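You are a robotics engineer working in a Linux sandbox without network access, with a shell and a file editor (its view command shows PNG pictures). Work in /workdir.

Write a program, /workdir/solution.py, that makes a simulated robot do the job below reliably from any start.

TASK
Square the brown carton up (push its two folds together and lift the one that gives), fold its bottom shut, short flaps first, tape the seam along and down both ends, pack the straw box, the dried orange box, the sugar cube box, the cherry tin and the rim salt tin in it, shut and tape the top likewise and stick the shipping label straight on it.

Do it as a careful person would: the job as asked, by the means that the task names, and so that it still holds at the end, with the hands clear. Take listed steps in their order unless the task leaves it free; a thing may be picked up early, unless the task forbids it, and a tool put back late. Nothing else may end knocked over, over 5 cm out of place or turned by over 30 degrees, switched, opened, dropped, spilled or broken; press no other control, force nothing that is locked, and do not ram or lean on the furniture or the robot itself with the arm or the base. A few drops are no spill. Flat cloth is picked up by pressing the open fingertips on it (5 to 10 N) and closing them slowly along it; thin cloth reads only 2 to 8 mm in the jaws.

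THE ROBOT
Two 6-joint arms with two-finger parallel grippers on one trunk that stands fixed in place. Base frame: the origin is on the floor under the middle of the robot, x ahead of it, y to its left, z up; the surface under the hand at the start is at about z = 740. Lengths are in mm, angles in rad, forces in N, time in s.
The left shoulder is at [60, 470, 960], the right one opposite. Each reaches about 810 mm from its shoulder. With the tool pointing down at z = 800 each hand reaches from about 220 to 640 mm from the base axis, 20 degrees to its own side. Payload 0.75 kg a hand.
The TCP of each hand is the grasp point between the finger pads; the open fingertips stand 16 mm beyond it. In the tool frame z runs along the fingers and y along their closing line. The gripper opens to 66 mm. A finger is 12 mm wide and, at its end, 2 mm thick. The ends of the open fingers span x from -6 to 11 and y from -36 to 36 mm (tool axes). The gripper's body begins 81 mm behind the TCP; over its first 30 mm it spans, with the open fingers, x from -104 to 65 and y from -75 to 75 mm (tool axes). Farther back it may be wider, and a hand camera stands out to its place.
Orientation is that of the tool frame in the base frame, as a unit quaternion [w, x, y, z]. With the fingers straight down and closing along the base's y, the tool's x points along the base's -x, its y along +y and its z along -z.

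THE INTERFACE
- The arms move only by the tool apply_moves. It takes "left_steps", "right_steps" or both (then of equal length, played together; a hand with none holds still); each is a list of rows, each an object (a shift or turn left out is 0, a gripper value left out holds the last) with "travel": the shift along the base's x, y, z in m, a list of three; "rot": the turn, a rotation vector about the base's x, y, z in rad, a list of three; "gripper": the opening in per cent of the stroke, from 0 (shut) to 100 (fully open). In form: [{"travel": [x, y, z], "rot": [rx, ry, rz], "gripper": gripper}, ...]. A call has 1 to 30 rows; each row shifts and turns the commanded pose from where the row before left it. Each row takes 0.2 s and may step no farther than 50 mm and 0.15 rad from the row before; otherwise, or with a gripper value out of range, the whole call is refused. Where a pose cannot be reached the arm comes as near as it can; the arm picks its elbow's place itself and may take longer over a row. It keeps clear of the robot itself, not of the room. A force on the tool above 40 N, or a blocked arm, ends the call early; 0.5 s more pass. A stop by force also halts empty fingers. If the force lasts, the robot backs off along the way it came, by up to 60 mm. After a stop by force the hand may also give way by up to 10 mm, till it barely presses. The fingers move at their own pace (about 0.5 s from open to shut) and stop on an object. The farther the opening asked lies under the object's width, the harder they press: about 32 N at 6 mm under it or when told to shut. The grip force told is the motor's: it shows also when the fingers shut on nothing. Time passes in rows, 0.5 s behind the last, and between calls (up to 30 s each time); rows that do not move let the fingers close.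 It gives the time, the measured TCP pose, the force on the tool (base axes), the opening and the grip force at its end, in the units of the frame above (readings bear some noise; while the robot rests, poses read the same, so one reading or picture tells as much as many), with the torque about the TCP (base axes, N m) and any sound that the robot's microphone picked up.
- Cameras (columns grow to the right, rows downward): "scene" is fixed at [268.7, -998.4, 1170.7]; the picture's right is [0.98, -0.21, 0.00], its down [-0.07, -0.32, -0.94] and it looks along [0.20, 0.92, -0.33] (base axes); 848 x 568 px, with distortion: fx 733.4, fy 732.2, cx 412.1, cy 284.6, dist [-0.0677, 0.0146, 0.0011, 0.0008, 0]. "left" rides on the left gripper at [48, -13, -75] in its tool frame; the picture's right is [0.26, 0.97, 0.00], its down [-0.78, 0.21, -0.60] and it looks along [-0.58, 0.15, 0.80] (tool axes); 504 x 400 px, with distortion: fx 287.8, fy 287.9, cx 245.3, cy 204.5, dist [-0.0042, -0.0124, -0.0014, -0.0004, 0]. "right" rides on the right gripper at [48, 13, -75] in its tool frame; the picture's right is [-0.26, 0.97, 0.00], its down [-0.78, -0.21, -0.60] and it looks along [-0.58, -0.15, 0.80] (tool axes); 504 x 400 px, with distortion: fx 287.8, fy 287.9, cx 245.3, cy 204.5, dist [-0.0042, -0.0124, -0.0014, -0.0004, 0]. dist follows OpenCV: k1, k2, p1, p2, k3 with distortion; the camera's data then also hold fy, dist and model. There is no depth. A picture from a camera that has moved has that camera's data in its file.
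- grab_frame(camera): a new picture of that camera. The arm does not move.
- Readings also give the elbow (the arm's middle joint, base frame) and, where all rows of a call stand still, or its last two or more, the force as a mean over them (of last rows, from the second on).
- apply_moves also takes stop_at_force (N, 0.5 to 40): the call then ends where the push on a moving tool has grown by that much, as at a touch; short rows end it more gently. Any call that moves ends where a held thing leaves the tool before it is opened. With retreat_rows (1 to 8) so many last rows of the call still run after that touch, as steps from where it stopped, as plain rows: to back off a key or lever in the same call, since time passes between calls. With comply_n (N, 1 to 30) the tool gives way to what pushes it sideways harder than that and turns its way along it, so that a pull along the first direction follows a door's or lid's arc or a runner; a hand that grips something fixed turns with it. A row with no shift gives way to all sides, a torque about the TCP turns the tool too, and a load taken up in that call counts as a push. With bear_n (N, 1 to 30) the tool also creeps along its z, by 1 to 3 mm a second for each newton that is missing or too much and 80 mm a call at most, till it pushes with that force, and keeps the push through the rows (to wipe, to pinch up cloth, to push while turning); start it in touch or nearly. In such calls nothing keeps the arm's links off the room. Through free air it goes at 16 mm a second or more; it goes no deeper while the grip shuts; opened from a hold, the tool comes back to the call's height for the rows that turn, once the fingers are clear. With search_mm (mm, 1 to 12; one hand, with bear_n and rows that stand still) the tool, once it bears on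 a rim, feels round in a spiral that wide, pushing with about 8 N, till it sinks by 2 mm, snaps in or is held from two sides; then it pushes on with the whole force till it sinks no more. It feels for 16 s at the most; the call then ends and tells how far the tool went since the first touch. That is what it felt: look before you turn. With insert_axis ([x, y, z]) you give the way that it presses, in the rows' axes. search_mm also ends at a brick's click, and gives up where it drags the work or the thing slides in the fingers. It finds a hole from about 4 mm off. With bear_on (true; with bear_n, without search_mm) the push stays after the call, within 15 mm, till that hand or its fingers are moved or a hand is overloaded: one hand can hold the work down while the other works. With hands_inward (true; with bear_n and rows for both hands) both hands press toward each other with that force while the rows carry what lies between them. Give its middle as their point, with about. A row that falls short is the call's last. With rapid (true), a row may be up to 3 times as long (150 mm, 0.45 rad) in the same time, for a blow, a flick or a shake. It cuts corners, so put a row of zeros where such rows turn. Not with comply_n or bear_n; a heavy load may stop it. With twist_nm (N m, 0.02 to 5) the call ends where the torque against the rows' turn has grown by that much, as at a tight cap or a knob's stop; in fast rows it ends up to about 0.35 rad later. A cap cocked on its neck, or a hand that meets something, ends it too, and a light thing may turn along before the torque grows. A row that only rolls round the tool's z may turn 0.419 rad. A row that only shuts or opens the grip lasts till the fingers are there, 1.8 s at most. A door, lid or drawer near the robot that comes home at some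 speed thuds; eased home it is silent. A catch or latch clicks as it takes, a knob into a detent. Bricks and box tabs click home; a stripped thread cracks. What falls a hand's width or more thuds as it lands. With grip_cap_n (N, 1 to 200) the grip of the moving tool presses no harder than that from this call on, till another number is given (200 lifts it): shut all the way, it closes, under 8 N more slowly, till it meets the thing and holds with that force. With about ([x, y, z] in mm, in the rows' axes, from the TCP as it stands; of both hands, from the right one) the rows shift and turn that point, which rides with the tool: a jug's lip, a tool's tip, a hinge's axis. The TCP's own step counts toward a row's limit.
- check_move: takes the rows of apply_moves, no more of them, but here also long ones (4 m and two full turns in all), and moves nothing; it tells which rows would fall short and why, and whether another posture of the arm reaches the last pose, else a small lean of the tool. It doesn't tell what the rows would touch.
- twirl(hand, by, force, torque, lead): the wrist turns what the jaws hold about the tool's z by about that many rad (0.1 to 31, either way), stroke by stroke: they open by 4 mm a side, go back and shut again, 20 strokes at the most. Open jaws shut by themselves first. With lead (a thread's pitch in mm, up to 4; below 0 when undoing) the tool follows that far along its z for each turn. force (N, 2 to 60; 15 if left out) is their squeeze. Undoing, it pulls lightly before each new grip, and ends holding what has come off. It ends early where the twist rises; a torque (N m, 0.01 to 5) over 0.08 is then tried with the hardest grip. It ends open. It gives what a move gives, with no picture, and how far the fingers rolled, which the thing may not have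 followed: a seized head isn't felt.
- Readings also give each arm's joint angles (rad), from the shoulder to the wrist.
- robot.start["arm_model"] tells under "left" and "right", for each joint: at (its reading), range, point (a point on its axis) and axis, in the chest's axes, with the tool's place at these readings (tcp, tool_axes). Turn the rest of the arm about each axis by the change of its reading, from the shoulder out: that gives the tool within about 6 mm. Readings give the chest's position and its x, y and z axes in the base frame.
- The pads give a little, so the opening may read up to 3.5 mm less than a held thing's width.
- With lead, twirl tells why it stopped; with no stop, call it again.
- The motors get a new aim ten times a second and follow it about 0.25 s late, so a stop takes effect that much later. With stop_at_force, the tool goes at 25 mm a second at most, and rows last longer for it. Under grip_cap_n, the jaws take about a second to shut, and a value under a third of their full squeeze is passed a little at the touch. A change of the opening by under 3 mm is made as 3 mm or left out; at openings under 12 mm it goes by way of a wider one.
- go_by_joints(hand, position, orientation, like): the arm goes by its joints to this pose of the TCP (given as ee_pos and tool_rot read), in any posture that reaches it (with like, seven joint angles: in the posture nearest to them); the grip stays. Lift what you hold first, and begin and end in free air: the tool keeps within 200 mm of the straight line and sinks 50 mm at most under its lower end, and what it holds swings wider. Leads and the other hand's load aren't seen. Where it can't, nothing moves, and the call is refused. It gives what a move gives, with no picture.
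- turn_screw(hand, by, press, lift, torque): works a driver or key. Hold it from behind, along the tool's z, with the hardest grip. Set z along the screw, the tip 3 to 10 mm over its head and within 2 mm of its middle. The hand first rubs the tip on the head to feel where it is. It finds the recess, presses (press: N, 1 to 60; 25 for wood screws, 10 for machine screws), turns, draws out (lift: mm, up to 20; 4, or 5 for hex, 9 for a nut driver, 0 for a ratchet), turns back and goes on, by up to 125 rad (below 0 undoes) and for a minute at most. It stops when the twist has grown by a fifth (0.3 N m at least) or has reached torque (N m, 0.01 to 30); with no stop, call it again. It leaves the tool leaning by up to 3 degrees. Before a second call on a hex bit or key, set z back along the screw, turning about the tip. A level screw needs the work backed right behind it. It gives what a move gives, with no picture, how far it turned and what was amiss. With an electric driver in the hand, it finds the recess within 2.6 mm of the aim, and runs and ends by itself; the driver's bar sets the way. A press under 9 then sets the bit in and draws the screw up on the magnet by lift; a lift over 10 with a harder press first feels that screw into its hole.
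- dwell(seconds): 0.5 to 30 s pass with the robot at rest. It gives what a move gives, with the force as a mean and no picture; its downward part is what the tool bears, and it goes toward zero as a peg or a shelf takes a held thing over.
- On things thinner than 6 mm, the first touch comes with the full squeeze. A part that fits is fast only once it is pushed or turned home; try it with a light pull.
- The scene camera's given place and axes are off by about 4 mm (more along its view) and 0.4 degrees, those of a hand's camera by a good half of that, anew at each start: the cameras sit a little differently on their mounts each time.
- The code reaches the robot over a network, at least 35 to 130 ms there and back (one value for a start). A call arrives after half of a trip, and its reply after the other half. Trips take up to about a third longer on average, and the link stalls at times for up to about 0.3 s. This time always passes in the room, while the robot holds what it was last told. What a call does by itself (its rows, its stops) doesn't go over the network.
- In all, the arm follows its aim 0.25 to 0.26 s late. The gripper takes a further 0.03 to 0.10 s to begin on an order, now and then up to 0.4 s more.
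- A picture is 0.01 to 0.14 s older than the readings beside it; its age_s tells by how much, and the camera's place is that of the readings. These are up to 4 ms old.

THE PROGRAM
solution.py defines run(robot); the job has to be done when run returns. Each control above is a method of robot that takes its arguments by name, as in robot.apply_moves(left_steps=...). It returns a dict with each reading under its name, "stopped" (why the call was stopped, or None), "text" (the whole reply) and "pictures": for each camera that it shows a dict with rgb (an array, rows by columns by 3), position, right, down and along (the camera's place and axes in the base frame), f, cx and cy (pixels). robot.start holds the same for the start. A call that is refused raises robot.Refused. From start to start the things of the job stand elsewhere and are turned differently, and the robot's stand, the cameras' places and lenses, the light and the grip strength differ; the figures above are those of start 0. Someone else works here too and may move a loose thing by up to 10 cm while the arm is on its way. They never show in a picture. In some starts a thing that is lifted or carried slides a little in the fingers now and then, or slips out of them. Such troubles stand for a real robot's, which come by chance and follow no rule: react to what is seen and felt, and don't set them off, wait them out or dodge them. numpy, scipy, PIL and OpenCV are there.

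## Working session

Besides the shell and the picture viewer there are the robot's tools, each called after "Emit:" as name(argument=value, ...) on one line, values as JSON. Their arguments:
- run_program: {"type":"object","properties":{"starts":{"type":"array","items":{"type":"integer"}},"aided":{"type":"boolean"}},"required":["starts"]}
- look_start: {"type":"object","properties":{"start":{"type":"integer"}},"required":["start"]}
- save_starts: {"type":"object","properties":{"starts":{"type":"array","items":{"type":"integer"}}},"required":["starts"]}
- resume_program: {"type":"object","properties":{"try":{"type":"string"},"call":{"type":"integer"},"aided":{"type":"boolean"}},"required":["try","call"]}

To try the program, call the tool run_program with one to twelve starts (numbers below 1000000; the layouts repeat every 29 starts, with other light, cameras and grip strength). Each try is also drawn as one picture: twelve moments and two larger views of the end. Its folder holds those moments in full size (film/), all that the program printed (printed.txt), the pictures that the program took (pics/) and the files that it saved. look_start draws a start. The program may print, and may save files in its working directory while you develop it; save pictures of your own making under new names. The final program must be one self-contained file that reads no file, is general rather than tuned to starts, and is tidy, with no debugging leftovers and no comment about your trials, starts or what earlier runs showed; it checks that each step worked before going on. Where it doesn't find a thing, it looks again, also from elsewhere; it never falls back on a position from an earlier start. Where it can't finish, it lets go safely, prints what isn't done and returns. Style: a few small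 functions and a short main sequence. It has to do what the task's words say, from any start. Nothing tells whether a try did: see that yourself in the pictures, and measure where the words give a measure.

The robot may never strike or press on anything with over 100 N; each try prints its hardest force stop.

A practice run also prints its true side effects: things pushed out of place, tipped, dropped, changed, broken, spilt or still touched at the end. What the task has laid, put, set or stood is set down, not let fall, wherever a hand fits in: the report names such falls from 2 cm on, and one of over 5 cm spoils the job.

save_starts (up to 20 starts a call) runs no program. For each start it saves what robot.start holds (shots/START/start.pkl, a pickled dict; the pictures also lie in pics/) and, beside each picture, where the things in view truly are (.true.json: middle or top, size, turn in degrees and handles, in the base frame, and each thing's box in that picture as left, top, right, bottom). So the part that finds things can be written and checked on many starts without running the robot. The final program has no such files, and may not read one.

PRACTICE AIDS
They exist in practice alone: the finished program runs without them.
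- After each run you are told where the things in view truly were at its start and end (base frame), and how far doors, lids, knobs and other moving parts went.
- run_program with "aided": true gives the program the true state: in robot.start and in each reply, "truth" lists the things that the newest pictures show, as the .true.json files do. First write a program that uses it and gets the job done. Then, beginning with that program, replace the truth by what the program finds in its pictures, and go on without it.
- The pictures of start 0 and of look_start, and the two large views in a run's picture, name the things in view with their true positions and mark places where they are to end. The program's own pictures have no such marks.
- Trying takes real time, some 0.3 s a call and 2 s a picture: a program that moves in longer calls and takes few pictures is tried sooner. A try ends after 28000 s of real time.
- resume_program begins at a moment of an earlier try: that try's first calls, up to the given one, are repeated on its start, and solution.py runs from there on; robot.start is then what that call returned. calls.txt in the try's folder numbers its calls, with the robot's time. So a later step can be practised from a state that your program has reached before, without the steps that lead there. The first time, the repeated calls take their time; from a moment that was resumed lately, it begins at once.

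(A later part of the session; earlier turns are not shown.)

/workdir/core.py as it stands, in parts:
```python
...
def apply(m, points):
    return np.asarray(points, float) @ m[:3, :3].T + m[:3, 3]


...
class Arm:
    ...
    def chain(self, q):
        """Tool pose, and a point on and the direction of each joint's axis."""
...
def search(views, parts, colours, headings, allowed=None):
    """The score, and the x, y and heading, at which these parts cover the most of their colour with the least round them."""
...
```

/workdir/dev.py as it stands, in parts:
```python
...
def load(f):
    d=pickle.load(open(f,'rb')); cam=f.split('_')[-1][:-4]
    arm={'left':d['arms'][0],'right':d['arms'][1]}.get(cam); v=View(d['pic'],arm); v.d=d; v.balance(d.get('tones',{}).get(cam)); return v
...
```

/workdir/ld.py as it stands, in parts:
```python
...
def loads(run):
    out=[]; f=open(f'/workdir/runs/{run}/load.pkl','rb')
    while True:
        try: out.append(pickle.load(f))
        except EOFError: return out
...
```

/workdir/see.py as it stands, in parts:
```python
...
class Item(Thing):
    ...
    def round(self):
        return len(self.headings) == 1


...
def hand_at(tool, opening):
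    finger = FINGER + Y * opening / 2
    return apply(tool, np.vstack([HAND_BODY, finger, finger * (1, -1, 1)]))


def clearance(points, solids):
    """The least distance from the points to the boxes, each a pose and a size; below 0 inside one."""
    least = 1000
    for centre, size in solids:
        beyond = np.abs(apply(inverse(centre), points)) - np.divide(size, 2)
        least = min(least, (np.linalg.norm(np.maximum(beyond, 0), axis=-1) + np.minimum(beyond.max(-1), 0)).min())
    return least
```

```bash
cd /workdir && for s in 29 31 41 48 52; do echo "--- $s"; sed -n '/mark taped2/,$p' runs/094_start$s/log.txt | grep -v "^==\|seen\|The carton\|Stopped\|  l p" | sed 's/label //; s/{}//; s/\.0\([],]\)/\1/g; s/\. / /g; s/  */ /g' | awk '!/dabbed/ || (++n%3==0)' | cut -c1-130; grep located runs/094_start$s/log.txt | tail -1 | cut -c1-130; done
```

```text
--- 29
askew -15 20 25 0.22
#578 pinched [566, -505, 821] -90.0 tilt 0 [815, 828] e [ 0 -1 5.] F [ 1 1 -2.] [ 3 -1 1.]
#579 peeled [556, -507, 962] -90.0 tilt 33 [933, 991] e [-2 -3 -1.] F [-1 -0 -7.] [ 3 -0 1.]
#581 hover [342, -79, 925] 58.0 tilt 57 [877, 972] e [ 2 0 -0.] F [-9 -6 -1.] [ 3 -1 0.]
[ 2.83 6.34 1.01 57.7 ] 0.9375
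#588 laid [366, -86, 861] 58.0 tilt 3 [845, 877] e [ 1 -1 1.] F [3 1 4.] [-3 4 2.]
#606 dabbed [366, -87, 860] 58.0 tilt 0 [845, 875] e [ 1 -1 -1.] F [ 0 -2 4.] [ 2 -3 16.]
#607 opened [365, -86, 861] 58.0 tilt 0 [845, 876] e [-0 0 1.] F [12 7 -4.] [ 1 -3 17.]
#608 drawn [371, -90, 845] 58.0 tilt 0 [845, 845] e [ 1 -2 0.] F [-2 -0 -6.] [ 1 -1 16.]
#626 dabbed [371, -90, 845] 58.0 tilt 0 [845, 845] e [-4 0 -2.] F [ 3 1 -1.] [-4 10 15.]
#643 dabbed [371, -91, 845] 58.0 tilt 0 [845, 845] e [-4 0 -2.] F [1 1 0.] [ 0 -2 17.]
[ 1.63 19.98 -5.16 0.02] 1.0
off by 20.045407171142156 5.163347095978155
#650 end [371, -90, 845] 58.0 tilt 0 [845, 845] e [2 1 2.] F [-7 -3 -1.] [ 6 -10 2.]
#650 front [386, -126, 792] 153.0 90 in [425, -49, 748] 153.0 kT=90 fB=90 fT=90 lT=90 rB=90 rT=90 rw=87.7
DONE
#567 located [417.3 -69.8 792.8] 58.1 sq 87.7 [90 90 90 90] m 0.92 | #567  front [370.0, -143.0, 792.0] 148.0 90 in [416.0, -69.0,
--- 31
askew -8 30 25 -0.029808221408485578
#710 pinched [568, -455, 824] -89.0 tilt 0 [815, 832] e [ 4 -1 9.] F [-17 0 16.] [ 3 -1 0.]
#711 peeled [553, -456, 956] -89.0 tilt 42 [920, 992] e [-0 -1 1.] F [ 0 1 -4.] [ 2 -0 0.]
#713 hover [341, -88, 928] 61.0 tilt 56 [880, 975] e [-1 -2 0.] F [-11 -8 -2.] [2 0 0.]
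[-4.37 6.96 1.19 54.47] 0.6708860759493671
#719 laid [364, -88, 862] 59.0 tilt 3 [845, 879] e [ 2 -1 0.] F [2 1 3.] [-0 0 2.]
#737 dabbed [364, -89, 860] 59.0 tilt 0 [845, 875] e [ 1 -2 -3.] F [-1 -2 2.] [ 1 -1 20.]
#738 opened [362, -88, 861] 59.0 tilt 0 [845, 877] e [-0 -1 -0.] F [11 5 -3.] [-0 -1 19.]
#739 drawn [370, -92, 846] 59.0 tilt 0 [845, 847] e [-0 -2 -0.] F [-2 0 -5.] [ 0 0 18.]
#761 dabbed [370, -93, 845] 59.0 tilt 0 [845, 845] e [ 1 -1 0.] F [3 0 1.] [-2 5 18.]
#776 dabbed [370, -92, 845] 59.0 tilt 0 [845, 845] e [ 0 -1 0.] F [ 3 -0 1.] [-1 1 18.]
[ 8.79 14.11 -9.47 0.55] 0.9775280898876404
off by 16.625858237158695 9.466612805380297
#783 end [370, -92, 845] 59.0 tilt 0 [845, 845] e [-1 1 1.] F [-7 -3 -2.] [ 1 -1 4.]
#783 front [391, -135, 792] 158.0 90 in [423, -55, 748] 158.0 kB=90 kT=90 fT=90 lT=90 rB=90 rT=90 rw=87.8
DONE
#699 located [412.4 -75.3 792.8] 58.6 sq 87.6 [90 90 90 90] m 0.97 | #699  front [372.0, -148.0, 792.0] 150.0 90 in [416.0, -73.0,
--- 41
askew -45 30 25 0.2150724270035851
#525 pinched [387, -571, 823] -115.0 tilt 0 [815, 830] e [ 3 -0 9.] F [-5 -0 16.] [ 4 -2 1.]
#526 peeled [373, -568, 957] -115.0 tilt 42 [921, 993] e [-1 -1 1.] F [ 0 -1 -6.] [ 5 -1 0.]
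#528 hover [337, -74, 924] 58.0 tilt 57 [876, 971] e [ 1 1 -0.] F [-5 -6 0.] [ 3 0 -0.]
[ 2.11 3.51 0.54 58.61] 0.8734177215189873
#535 laid [363, -84, 861] 57.0 tilt 0 [845, 877] e [ 2 -0 2.] F [-0 -2 4.] [1 1 2.]
#551 dabbed [363, -84, 860] 57.0 tilt 0 [845, 875] e [ 2 -0 -0.] F [-1 -1 3.] [ 1 -2 17.]
#552 opened [363, -83, 860] 57.0 tilt 0 [845, 876] e [-0 1 1.] F [ 6 4 -5.] [ 1 -2 16.]
#553 drawn [369, -88, 847] 57.0 tilt 0 [844, 849] e [ 1 -0 -0.] F [ 0 1 -6.] [ 0 -2 17.]
#571 dabbed [369, -87, 845] 57.0 tilt 0 [844, 845] e [-2 0 0.] F [3 0 1.] [ 1 -1 14.]
#587 dabbed [368, -87, 845] 57.0 tilt 0 [844, 845] e [-3 -1 1.] F [2 1 0.] [ 1 -1 15.]
[-3.96 -1.5 0.73 0.06] 1.0
off by 4.2321151478969625 0.7256965118513863
#594 end [368, -86, 845] 57.0 tilt 0 [844, 845] e [0 2 1.] F [-6 -3 -1.] [ 2 -3 4.]
#594 front [361, -139, 792] 146.0 90 in [410, -67, 748] 146.0 kT=90 fB=90 fT=90 lT=90 rB=90 rT=90 rw=88.8
DONE
#515 located [410.  -68.3 792.8] 57.2 sq 88.7 [90 90 90 90] m 0.95 | #515  front [363.0, -142.0, 792.0] 147.0 90 in [410.0, -69.0,
--- 48
askew -22 20 25 0.22
#580 pinched [465, -555, 817] -90.0 tilt 0 [815, 820] e [-1 -0 2.] F [-3 1 9.] [3 0 0.]
#581 peeled [458, -554, 958] -90.0 tilt 34 [929, 987] e [-0 1 -2.] F [-0 0 -7.] [ 3 0 -1.]
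#583 hover [334, -76, 921] 58.0 tilt 54 [874, 969] e [ 0 0 -2.] F [-8 -5 -1.] [2 1 0.]
[ 3.09 3.04 3.71 56.14] 0.9012345679012346
#591 laid [361, -85, 860] 54.0 tilt 2 [845, 876] e [ 1 -1 2.] F [2 1 5.] [0 0 2.]
#608 dabbed [361, -85, 858] 54.0 tilt 0 [840, 875] e [ 1 -1 1.] F [-2 -2 6.] [-2 2 16.]
#609 opened [361, -85, 857] 54.0 tilt 0 [840, 875] e [-1 1 0.] F [ 7 3 -4.] [-3 3 14.]
#610 drawn [366, -88, 850] 54.0 tilt 0 [840, 859] e [ 0 -1 0.] F [-1 0 -5.] [-2 2 14.]
#630 dabbed [366, -88, 845] 54.0 tilt 0 [844, 845] e [-3 -2 -2.] F [3 1 1.] [ 2 -4 16.]
#646 dabbed [366, -88, 845] 54.0 tilt 0 [844, 846] e [-4 -2 -2.] F [1 1 1.] [ 1 -1 15.]
[-2.7 30.93 -2.17 0.22] 1.0
off by 31.043834549273267 2.1688777444091167
#653 end [366, -88, 845] 54.0 tilt 0 [844, 845] e [1 0 1.] F [-7 -3 -2.] [ 8 -12 2.]
#653 front [379, -113, 792] 146.0 90 in [428, -41, 748] 146.0 kT=90 fB=90 fT=90 lT=90 rB=90 rT=90 rw=87.7
DONE
#566 located [411.  -66.4 792.8] 56.5 sq 87.9 [90 90 90 90] m 0.9 | #566  front [365.0, -142.0, 792.0] 146.0 90 in [414.0, -70.0, 
--- 52
askew -30 30 25 0.22
#591 pinched [407, -463, 817] -108.0 tilt 0 [815, 820] e [ 1 -1 2.] F [-3 8 9.] [ 4 -0 1.]
#592 peeled [395, -462, 956] -108.0 tilt 42 [920, 992] e [ 0 -2 0.] F [-0 -2 -6.] [ 3 -1 1.]
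#594 hover [335, -88, 923] 57.0 tilt 57 [875, 972] e [ 1 -1 -0.] F [-8 -5 -0.] [ 3 -0 2.]
[ 2.39 8.31 2.72 60.49] 0.9113924050632911
#602 laid [364, -93, 860] 54.0 tilt 2 [845, 876] e [ 1 -1 1.] F [3 1 4.] [1 1 2.]
#618 dabbed [364, -93, 860] 53.0 tilt 0 [844, 875] e [ 1 -1 -0.] F [-1 -2 4.] [ 1 -4 17.]
#619 opened [364, -93, 859] 53.0 tilt 0 [844, 874] e [ 1 -1 0.] F [11 4 -5.] [ 1 -3 16.]
#620 drawn [370, -97, 845] 53.0 tilt 0 [844, 845] e [ 0 -1 -0.] F [-4 -1 -6.] [ 1 -2 17.]
#638 dabbed [370, -97, 845] 53.0 tilt 0 [844, 845] e [-2 -2 1.] F [5 0 0.] [-3 5 13.]
#655 dabbed [370, -97, 845] 53.0 tilt 0 [844, 845] e [-2 -3 1.] F [2 1 0.] [ 0 -3 15.]
[-3.04 -2.42 -2.03 -0.48] 1.0
off by 3.885640735144272 2.0347062865636403
#662 end [369, -97, 845] 53.0 tilt 0 [844, 846] e [-0 0 1.] F [-7 -4 -2.] [0 0 4.]
#662 front [362, -150, 792] 145.0 90 in [412, -79, 748] 145.0 kB=90 kT=90 fB=90 fT=90 lT=90 rT=90 rw=87.8
DONE
#582 located [407.7 -70.9 792.8] 56.1 sq 87.6 [90 90 90 90] m 0.9 | #582  front [363.0, -151.0, 792.0] 146.0 90 in [412.0, -79.0, 
```

```bash
cd /workdir && cat > tt.py <<'EOF'
import pickle,sys,glob
from dev import *
run,a,b,name=sys.argv[1],int(sys.argv[2]),int(sys.argv[3]),sys.argv[4]
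for f in sorted(glob.glob(f'runs/{run}/p_*.pkl')):
    n=int(f.split('/p_')[1][:3])
    if a<=n<=b:
        t={x['name']:x for x in pickle.load(open(f,'rb'))['truth'] or []}
        print(f.split('/')[-1],[(t[k].get('centre',t[k].get('top')),t[k]['yaw']) for k in t if k==name])
EOF
python3 tt.py 094_start29 560 660 "brown carton"; python3 tt.py 094_start48 560 660 "brown carton"; cat ld.py; sed -n 575,600p runs/094_start48/calls.txt
```

```text
p_566_left.pkl [([370.0, -143.0, 792.0], 148.0)]
p_567_right.pkl [([370.0, -143.0, 792.0], 148.0)]
p_570_right.pkl [([370.0, -143.0, 792.0], 148.0)]
p_583_left.pkl [([386.0, -125.0, 792.0], 153.0)]
p_647_left.pkl [([386.0, -126.0, 792.0], 153.0)]
p_648_right.pkl [([386.0, -126.0, 792.0], 153.0)]
p_650_left.pkl [([386.0, -126.0, 792.0], 153.0)]
p_565_left.pkl [([365.0, -142.0, 792.0], 146.0)]
p_566_right.pkl [([365.0, -142.0, 792.0], 146.0)]
p_569_right.pkl [([365.0, -142.0, 792.0], 146.0)]
p_585_left.pkl [([380.0, -114.0, 792.0], 146.0)]
p_650_left.pkl [([379.0, -113.0, 792.0], 146.0)]
p_651_right.pkl [([379.0, -113.0, 792.0], 146.0)]
p_653_left.pkl [([379.0, -113.0, 792.0], 146.0)]
from dev import *
def loads(run):
    out=[]; f=open(f'/workdir/runs/{run}/load.pkl','rb')
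    while True:
        try: out.append(pickle.load(f))
        except EOFError: return out
if __name__=='__main__':
    run=sys.argv[1]; st=pickle.load(open(f'/workdir/runs/{run}/marks.pkl','rb')); d=pickle.loads(list(st.values())[-1]); arms=d['arms']
    calls=[l.split() for l in open(f'/workdir/runs/{run}/calls.txt') if 'apply_moves' in l]
    L=loads(run); calls=calls[-len(L):]
    for c,rec in zip(calls,L):
        n=int(c[0].rstrip(':.'))
        if int(sys.argv[2])<=n<=int(sys.argv[3]):
            s=f'#{n}'
            for a,(name,q,t,sl,F,M) in zip(arms,rec):
                G,T=a.forward(q),a.forward(t); s+=f' | tip {np.round(apply(T,(3.7,0,16)),1)} e {np.round(T[:3,3]-G[:3,3],1)} F {np.round(F)}'
            print(s)
575 1060.9 s apply_moves
576 1062.5 s apply_moves
577 1063.2 s apply_moves
578 1064.0 s apply_moves
579 1064.7 s apply_moves
580 1065.7 s apply_moves
581 1069.2 s apply_moves
582 1075.8 s apply_moves
583 1078.4 s apply_moves
584 1082.0 s apply_moves
585 1082.0 s grab_frame
586 1084.5 s apply_moves
587 1085.4 s apply_moves
588 1086.2 s apply_moves
589 1086.9 s apply_moves
590 1087.7 s apply_moves
591 1091.1 s apply_moves
592 1092.0 s apply_moves
593 1093.0 s apply_moves
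594 1094.7 s apply_moves
595 1095.5 s apply_moves
596 1096.6 s apply_moves
597 1097.8 s apply_moves
598 1098.8 s apply_moves
599 1099.7 s apply_moves
600 1100.6 s apply_moves
```

```bash
cd /workdir && cat > t22.py <<'EOF'
from ld import *
from job import *
def qs(run):
    st=pickle.load(open(f'/workdir/runs/{run}/marks.pkl','rb')); d=pickle.loads(list(st.values())[-1])
    calls=[l.split() for l in open(f'/workdir/runs/{run}/calls.txt') if 'apply_moves' in l]; L=loads(run); calls=calls[-len(L):]
    return d,{int(c[0]):r for c,r in zip(calls,L)}
if __name__=='__main__':
  d,Q=qs(sys.argv[1]); R=d['arms'][1]; C=d['mem']['bench'].carton; box=[(C,(247,177,105))]
  ns=[n for n in Q if int(sys.argv[2])<=n<=int(sys.argv[3])]
  for a,b in zip(ns,ns[1:]):
    for k,arm in enumerate(d['arms']):
        qa,qb=Q[a][k][1],Q[b][k][1]
        if np.abs(qa-qb).max()<.01: continue
        out=[]
        for t in np.linspace(0,1,21):
            T,pts,_=arm.chain(qa+(qb-qa)*t); tip=apply(T,(0,0,115))
            out.append((clearance(hand_at(T,10),box),clearance(tip[None],box),clearance(np.linspace(pts[2],pts[3],8),box)))
        print(b,arm.name,np.round(qb,2),np.round(np.min(out,0)),np.argmin(out,0))
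EOF
python3 t22.py 094_start48 564 586
```

```text
567 left [ 0.13 -0.41  1.86  0.    1.69 -0.22] [189. 113. 394.] [0 0 0]
568 right [-0.15  0.44  1.1  -0.09  1.99 -0.43] [205. 126. 392.] [1 1 0]
570 right [-0.01 -0.11  2.35 -1.82  1.04 -1.67] [338. 355. 381.] [17  0 20]
571 right [ 0.04 -0.31  2.8  -2.45  0.69 -2.13] [297. 381. 381.] [20 20  1]
572 right [ 0.04  0.52  2.8  -2.72  1.42 -1.63] [270. 373. 359.] [20 20 17]
576 right [-0.04  0.56  2.69 -2.79  1.35 -1.67] [269. 373. 352.] [11  0 20]
581 right [-0.04 -0.32  2.66 -2.44  0.54 -2.21] [269. 389. 351.] [0 0 3]
582 right [ 0.45  0.18  1.84 -0.    1.02 -0.96] [108.  90. 290.] [20 20 20]
583 right [ 0.61  0.35  1.57  0.81  1.18 -0.55] [ 70. -13. 275.] [ 9 11 20]
584 left [1.1  0.19 1.19 0.2  1.36 0.84] [262. 169. 465.] [20 15 20]
586 left [ 1.15  0.41  1.4  -0.24  0.62  0.36] [128.  60. 302.] [20 20 20]
```

```bash
cd /workdir && sed -n '/mark taped2/,$p' runs/094_start35/log.txt | cut -c1-220; ls runs/094_start35/p_5[5-9]*.png runs/094_start35/p_6*.png; sed -n '/mark gun at/,/mark long2/p' runs/094_start31/log.txt | cut -c1-200 | head -40
```

```text
== mark taped2 at call 549
#552 shippi seen true [442.0, -594.0, 815.0] -56.0 tilt 0  est [ 690.6 -264.6   -2.7] score 0.55 m 0.36
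askew -8 20 25 0.22
#561 label pinched [442.0, -594.0, 815.0] -56.0 tilt 0 [814.0, 816.0]   e [-1. -2. -3.] F [1. 0. 3.] [ 3. -0. -0.]
#562 label peeled [442.0, -594.0, 815.0] -56.0 tilt 0 [814.0, 816.0]   e [ 1.  0. -4.] F [ 0.  0. -5.] [ 2. -1.  1.]
#564 label hover [442.0, -594.0, 815.0] -56.0 tilt 0 [814.0, 816.0]   e [-0.  2. -1.] F [-9. -8. -2.] [ 2. -0.  1.]
label [-42.21   0.02  -1.72  57.47] 0.02702702702702703
label [ 0.  0.  0. 58.] 0.0
Trying again, as the shipping label is not where it should be.
#577 shippi seen true [442.0, -594.0, 815.0] -56.0 tilt 0  est [ 689.6 -264.7   -2.6] score 0.56 m 0.31
askew 0 20 45 0.22
#584 label pinched [442.0, -594.0, 815.0] -56.0 tilt 0 [814.0, 816.0]   e [ 0.  1. -1.] F [-7. -4.  5.] [ 3. -1.  0.]
#585 label peeled [442.0, -594.0, 815.0] -56.0 tilt 0 [814.0, 816.0]   e [-1.  2. -1.] F [ 1.  1. -6.] [ 3. -0.  0.]
#587 label hover [442.0, -594.0, 815.0] -56.0 tilt 0 [814.0, 816.0]   e [-0. -2.  0.] F [-11.  -9.  -2.] [ 2. -0.  1.]
label [ 0.  0.  0. 58.] 0.0
label [ 0.  0.  0. 58.] 0.0
Trying again, as the shipping label is not where it should be.
#600 shippi seen true [442.0, -594.0, 815.0] -56.0 tilt 0  est [ 690.  -264.1   -2.7] score 0.57 m 0.32
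askew -15 20 25 0.17355255031523997
  #603 >> ['the right wrist leant on something, up to 6 N']
  #604 >> ['the right wrist leant on something, up to 13 N']
  #605 >> ['the right wrist leant on something, up to 16 N']
  #606 >> ['the right wrist leant on something, up to 22 N']
  #607 >> ['the right wrist leant on something, up to 25 N']
  #608 >> ['the right wrist leant on something, up to 30 N']
  #609 >> ['the right wrist leant on something, up to 43 N', 'hardest press of base, trunk or arm so far: 32 N', 'stopped in row 1 (right hand): the arm was blocked (hand on something outside); the commanded pose is now 
Stopped, as a move was cut short (stopped in row 1 (right hand): the arm was blocked (hand on something outside); the commanded pose is now the measured one). Not done: sticking the label on.
  #611 >> ['the right wrist leant on something, up to 6 N', 'hardest press of base, trunk or arm so far: 32 N']
  #612 >> ['hardest press of base, trunk or arm so far: 32 N']
  #613 >> ['hardest press of base, trunk or arm so far: 32 N']
  #614 >> ['hardest press of base, trunk or arm so far: 32 N']
  #615 >> ['hardest press of base, trunk or arm so far: 32 N']
  #616 >> ['hardest press of base, trunk or arm so far: 32 N']
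  #617 >> ['hardest press of base, trunk or arm so far: 32 N']
DONE
runs/094_start35/p_552_right.png
runs/094_start35/p_566_left.png
runs/094_start35/p_568_left.png
runs/094_start35/p_577_right.png
runs/094_start35/p_589_left.png
runs/094_start35/p_591_left.png
runs/094_start35/p_600_right.png
runs/094_start35/p_610_scene.png
== mark gun at call 240
#242 to [-152   55   10] beta 47 roller -161 53 across -6 psi 11 F 7 -9 e [-1.  1.  2.] #242  front [363.0, -142.0, 876.0] -32.0 90 in [409.0, -68.0, 921.0] -32.0 kB=90 fB=90 lB=90 lw=87.7 rB=90
#246 to [-136   55   10] beta 47 roller -145 57 across -5 psi 10 F -7 -1 e [-4. -0. -3.] #246  =
#247 to [-136   55   10] beta 47 roller -140 58 across -6 psi 12 F -9 -3 e [ 8. -3. -4.] #247  =
  #248 >> ['heard: rip']
#248 to [-136    8   12] beta 47 roller -140 11 across -8 psi 14 F -6 -11 e [ 8. -3. -3.] #248  =
#249 to [-108  -15   16] beta 47 roller -117 -13 across -6 psi 16 F -4 3 e [-2. -2. -2.] #249  =
  #250 >> ['heard: rip']
#250 to [-108  -12   16] beta 47 roller -117 -10 across -6 psi 17 F -3 5 e [-2. -0. -2.] #250  =
  #251 >> ['heard: rip']
#251 to [-60 -12  20] beta 48 roller -75 -10 across -4 psi 21 F -2 9 e [-4.  1. -3.] #251  =
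  #257 >> ['heard: rip, rip, rip, rip']
#257 to [110 -12  52] beta 48 roller 92 -12 across -3 psi 55 F -9 -2 e [-4.  0. -9.] #257  front [364.0, -141.0, 876.0] -32.0 90 in [410.0, -67.0, 921.0] -32.0 kB=90 kT=1 fB=90 lB=90 lw=87.7 rB=90
  #258 >> ['heard: rip']
#258 to [137  16  55] beta 48 roller 131 8 across -7 psi 55 F 6 3 e [2. 1. 4.] #258  front [364.0, -140.0, 876.0] -32.0 90 in [410.0, -66.0, 921.0] -32.0 kB=90 kT=2 fB=90 lB=90 lw=87.7 rB=90
#259 to [136  16  55] beta 46 roller 131 8 across -7 psi 55 F 16 3 e [ 2. -1.  5.] #259  front [363.0, -141.0, 876.0] -32.0 90 in [410.0, -68.0, 921.0] -32.0 kB=90 fB=90 lB=90 lw=87.7 rB=90
#260 to [136  68  55] beta 43 roller 113 12 across -3 psi 64 F 18 16 e [ 0. -2. 29.] #260  front [383.0, -152.0, 876.0] -30.0 90 in [426.0, -77.0, 921.0] -30.0 kB=90 kT=1 fB=90 lB=90 lw=87.7 rB=90
#261 to [156 -35  38] beta 44 roller 150 -33 across 5 psi 37 F -3 -10 e [-3.  1. -2.] #261  =
  #262 >> ['heard: snap']
rips 8 True
#266 back gun [535.0, -314.0, 948.0] 4.0 59 801.0 grip at [-55.8 -16.3 -15.2] beta 46.5 w 21.9 F 31.2 e [-0. -0.  8.] [ 0.04  1.74 -2.89] 
  #267 >> ['stopped in row 4 (right hand): the held thing left the tool; the commanded pose is now the measured one']
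Trying again, as a move was cut short (stopped in row 4 (right hand): the held thing left the tool; the commanded pose is now the measured one).
#272 back gun [535.0, -314.0, 948.0] 4.0 59 801.0 grip at [-62.3 -17.2 -13.3] beta 47.2 w 0.0 F 24.3 e [-2. -2. 15.] [ 0.04  1.74 -2.9 ] STALE
#273 nose down gun [395.0, -386.0, 769.0] 21.0 0 740.0 grip at [112.7  13.3  98.3] beta 13.3 w 0.0 F 24.2 e [ 3.  1. 10.] [-0.09  0.76 -2.81] 
#275 lying gun [368.0, -412.0, 769.0] 21.0 0 740.0 grip at [114.9  38.4   1.1] beta 12.3 w 0.0 F 23.6 e [-1.  0.  1.] [-0.13  0.46 -2.73] 
#277 let go gun [359.0, -424.0, 769.0] 18.0 0 740.0 grip at [121.4  55.1 142.6] beta 12.0 w 45.8 F 0.1 e [-5.  1. -0.] [-0.08  0.87 -2.8 ] 
  #280 >> ['left hand out of reach, approached as far as the arm can: row 18 (row 18: the arm is stretched; short by 4.0 mm and 0.035 rad)']
Trying again, as a move was cut short (out of reach).
#290 located [428.1 -83.4 877. ] 58.8 sq 91.5 [90 90 90 90] m 0.76 | #290  front [383.0, -152.0, 876.0] -30.0 90 in [426.0, -77.0, 921.0] -30.0 kB=90 fB=90 fT=2 lB=90 lw=87.7 rB=90 rw=87.7
#291 above =
#296 wedged front [383.0, -152.0, 876.0] -30.0 90 in [426.0, -77.0, 921.0] -30.0 kB=90 fB=90 lB=90 lw=87.7 rB=90 rw=87.7
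#300 drag =
#302 first shut front [383.0, -152.0, 876.0] -30.0 90 in [426.0, -77.0, 921.0] -30.0 kB=90 fB=90 fT=2 lB=90 lw=87.7 rB=90
#306 helping front [383.0, -152.0, 876.0] -30.0 90 in [426.0, -77.0, 921.0] -30.0 kB=90 fB=90 lB=90 lw=87.7 rB=90 rw=87.7
#311 aside =
#320 drag =
#321 second shut =
#323 left off =
#327 clamped =
```

```bash
cd /workdir && grep shippi runs/094_start*/log.txt | grep seen | sed 's/runs.094_start//; s/\/log.txt//' | cut -c1-130 | awk -F: '!s[$1]++'; python3 - <<'EOF'
import cv2,numpy as np
a=[cv2.imread('/workdir/runs/094_start35/'+f) for f in('p_552_right.png',)]
import glob
fs=sorted(glob.glob('/workdir/runs/094_start35/p_0[4-6]*right.png')); print(fs)
a+=[cv2.imread(f) for f in fs[-4:-2]]
cv2.imwrite('/workdir/v/m.png',np.hstack(a))
EOF
```

```text
29:#69 shippi seen true [565.0, -505.0, 815.0] -90.0 tilt 0  est [ 568.7 -508.2   -0.4] score 0.82 m 0.51
31:#65 shippi seen true [565.0, -455.0, 815.0] -90.0 tilt 0  est [ 560.7 -459.7   -0.9] score 0.92 m 0.74
34:#67 shippi seen true [615.0, -415.0, 815.0] -103.0 tilt 0  est [ 618.5 -410.4  -12. ] score 0.90 m 0.95
35:#72 shippi seen true [442.0, -594.0, 815.0] -56.0 tilt 0  est [ 689.4 -266.7   -1.5] score 0.65 m 0.43
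38:#65 shippi seen true [615.0, -355.0, 815.0] -90.0 tilt 0  est [ 612.1 -354.2    0. ] score 0.93 m 0.77
41:#65 shippi seen true [386.0, -570.0, 815.0] -115.0 tilt 0  est [ 385.7 -568.6  -24.8] score 0.86 m 0.38
45:#71 shippi seen true [390.0, -481.0, 815.0] -124.0 tilt 0  est [ 387.6 -482.8  -34.7] score 0.81 m 0.40
46:#70 shippi seen true [478.0, -448.0, 815.0] -82.0 tilt 0  est [ 475.4 -450.2    7.8] score 0.87 m 0.89
48:#65 shippi seen true [465.0, -555.0, 815.0] -90.0 tilt 0  est [ 468.3 -554.     0.1] score 0.89 m 0.92
51:#67 shippi seen true [553.0, -491.0, 815.0] -85.0 tilt 0  est [ 553.5 -488.8    5.6] score 0.89 m 0.45
52:#71 shippi seen true [407.0, -463.0, 815.0] -108.0 tilt 0  est [ 408.6 -457.7  -16.9] score 0.82 m 0.34
56:#69 shippi seen true [515.0, -455.0, 815.0] -90.0 tilt 0  est [ 516.5 -455.5    0.3] score 0.89 m 0.51
['/workdir/runs/094_start35/p_040_right.png', '/workdir/runs/094_start35/p_042_right.png', '/workdir/runs/094_start35/p_050_right.png', '/workdir/runs/094_start35/p_066_right.png', '/workdir/runs/094_start35/p_068_right.png']
```

View /workdir/v/m.png

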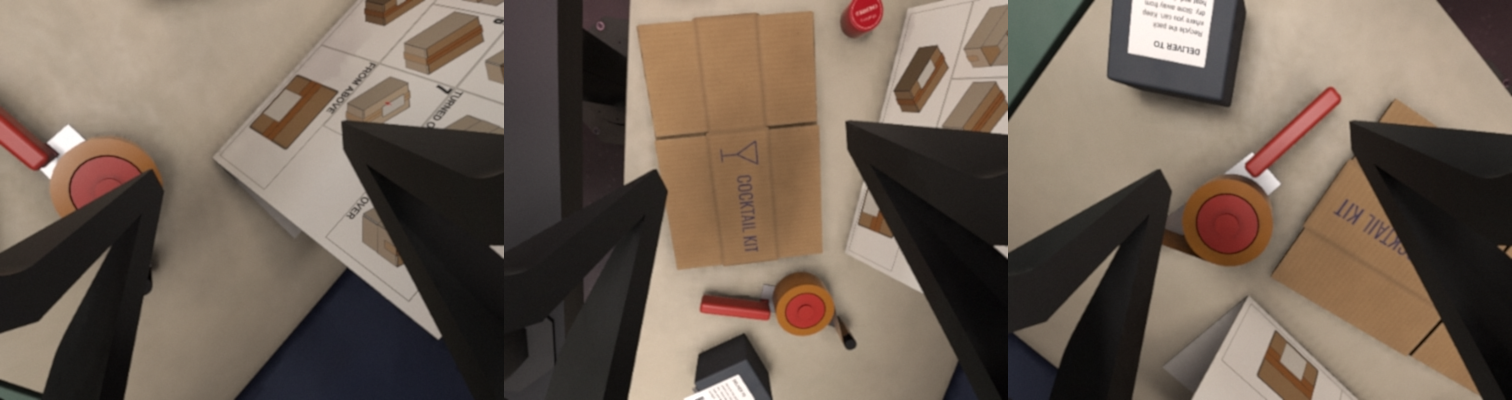

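```bash
cd /workdir && cat > tp.py <<'EOF'
import re,sys,glob
for f in sorted(glob.glob(f'runs/{sys.argv[1]}_start*/log.txt')):
    row=''; heard=''
    for l in open(f):
        if 'heard:' in l: heard=''.join(w.strip()[0] for w in re.search(r"heard: ([^']*)'",l)[1].split(','))
        if 'in hand' in l: row=f.split('/')[1][-2:]+' '; heard=''
        m=re.match(r'#\d+ to \[\s*(\S+)\s+(\S+)\s+(\S+)\] beta (\S+) roller (\S+) (\S+) across (\S+) psi (\S+) F (\S+) (\S+)',l)
        if m:
            a,d=int(m[1]),int(m[2])
            if (a,d) in((-136,55),(-136,8),(137,16),(136,16),(136,68),(110,-12)) or len(sys.argv)>2: row+=f'|{m[5]},{m[6]} F{m[9]},{m[10]} '+(f'x{m[7]} ' if a==110 else '')
            row+=heard.upper()+(' ' if heard else ''); heard=''
        if l.startswith('rips'): print(row+heard.upper(),l.split()[1]); row=''
        if l.startswith(('Trying','Stopped')) and row: print(row,l[:60].strip()); row=''
EOF
python3 tp.py 094
```

```text
29 |-134,57 F-8,-3 |-135,57 F-11,-3 |-137,8 F-6,-11 R R R |102,-11 F-7,-1 x-0 RRRR |139,16 F0,-0 R |138,27 F8,-2 R |138,75 F7,2 R S 10
29 |-134,59 F-9,-7 |-134,59 F-10,-5 R |-133,13 F-5,-11 SR R R |98,-11 F-7,0 x-1 RRRR |140,15 F2,-0 |138,26 F11,-2 R |138,74 F8,1 RSR S  11
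31 |-145,57 F-7,-1 |-140,58 F-9,-3 |-140,11 F-6,-11 R R R |92,-12 F-9,-2 x-3 RRRR |131,8 F6,3 R |131,8 F16,3 |113,12 F18,16 S 8
31 |-140,57 F-9,-2 |-139,57 F-11,-4 |-141,10 F-5,-11 R R R |94,-11 F-8,-3 x-3 RRRR |133,10 F5,4 R |132,10 F13,3 |112,13 F14,15 S 8
31 |-141,56 F-8,-5 |-138,55 F-11,-5 R |-140,10 F-5,-11 SR R R |96,-11 F-8,-0 x-4 RRRRR |134,13 F2,0 |134,21 F11,-1 R |134,74 F8,1 RSR S  12
34 |-143,57 F-8,-3 |-141,55 F-8,-6 |-141,8 F-6,-11 R R R |95,-11 F-7,-2 x3 RRRR |134,18 F1,-1 |130,28 F11,-1 R |130,75 F7,2 R S 9
35 |-139,63 F-7,-2 |-141,62 F-9,-4 |-141,14 F-6,-10 R R R |98,-11 F-8,-2 x5 RRRR |134,9 F5,5 R |134,9 F18,5 |119,11 F17,16 S 8
35 |-137,65 F-7,-7 |-138,65 F-10,-7 R |-137,17 F-5,-10 SR R R |96,-10 F-7,1 x5 RRRRR |134,15 F2,0 R |136,26 F7,-1 R |136,76 F10,1 RSR S  13
38 |-144,59 F-8,2 |-138,58 F-14,2 |-141,9 F-1,-12 R R R |94,-12 F-8,-4 x8 RRRR |134,10 F15,5 R |132,8 F12,0 |112,11 F13,16 S 8
38 |-145,58 F-8,-1 |-119,59 F-7,-0 |-120,13 F-1,-11 |-144,61 F-8,-1 |-110,60 F-7,-2 |-108,14 F-1,-10 |-146,58 F-8,-1 |-99,58 F-6,-2 |-99,10 F-3,-7  Stopped, as the tape did not catch. Not done: shutting and t
41 |-139,63 F-7,-0 |-141,62 F-8,-5 |-140,14 F-6,-11 R R R |93,-12 F-9,-2 x0 RRRR |131,8 F8,5 R |132,9 F16,4 |109,12 F16,15 S 8
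41 |-141,59 F-8,-5 |-140,58 F-11,-6 R |-140,11 F-5,-11 SR R R |98,-12 F-7,-1 x4 RRRRR |136,14 F2,-0 |135,22 F9,-2 R |134,73 F8,1 RSR S  12
45 |-137,61 F-8,-2 |-137,60 F-11,-3 |-137,15 F-6,-11 R R R |100,-11 F-9,-3 x4 RRRR |137,14 F2,0 |136,23 F10,-1 R |136,72 F8,1 R S 9
48 |-142,62 F-7,-2 |-143,62 F-11,-5 |-143,16 F-5,-10 R R R |87,-11 F-8,-3 x-6 RRRR |130,8 F8,5 R |122,9 F18,5 |105,12 F16,16 S 8
48 |-145,60 F-7,-5 |-141,60 F-10,-6 |-141,13 F-4,-12 R SR R |91,-10 F-7,0 x-4 RRRR |131,9 F4,2 R |132,22 F8,-2 R |132,79 F4,-0 SR S  10
51 |-144,57 F-7,-2 |-144,57 F-9,-3 |-145,8 F-5,-10 R R R |93,-11 F-7,-1 x1 RRRR |129,10 F3,1 |128,10 F13,2 R |109,12 F14,14 S 8
52 |-148,59 F-6,-1 |-146,59 F-11,-0 |-146,14 F-4,-12 |-146,60 F-6,-0 |-150,59 F-10,-4 |-147,11 F-5,-11 R R R |85,-12 F-10,-4 x7 RRRR |127,10 F10,5 R |124,8 F21,6 |107,12 F18,17 S 8
52 |-145,59 F-7,-4 |-145,59 F-10,-4 |-146,12 F-4,-11 |-148,59 F-7,-4 |-146,60 F-10,-6 |-145,12 F-5,-11 R R R |86,-12 F-10,-2 x4 RRRR |127,14 F3,-1 |128,27 F9,-2 SR |127,80 F7,1 RSR S  10
56 |-139,60 F-7,-1 |-140,59 F-8,-4 |-139,13 F-5,-12 |-144,61 F-8,-2 |-142,60 F-12,-2 |-139,12 F-4,-11 R R R |88,-12 F-9,-4 x-5 RRRR |133,20 F3,1 R |134,35 F9,-2 R |132,83 F6,1 S 9
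```

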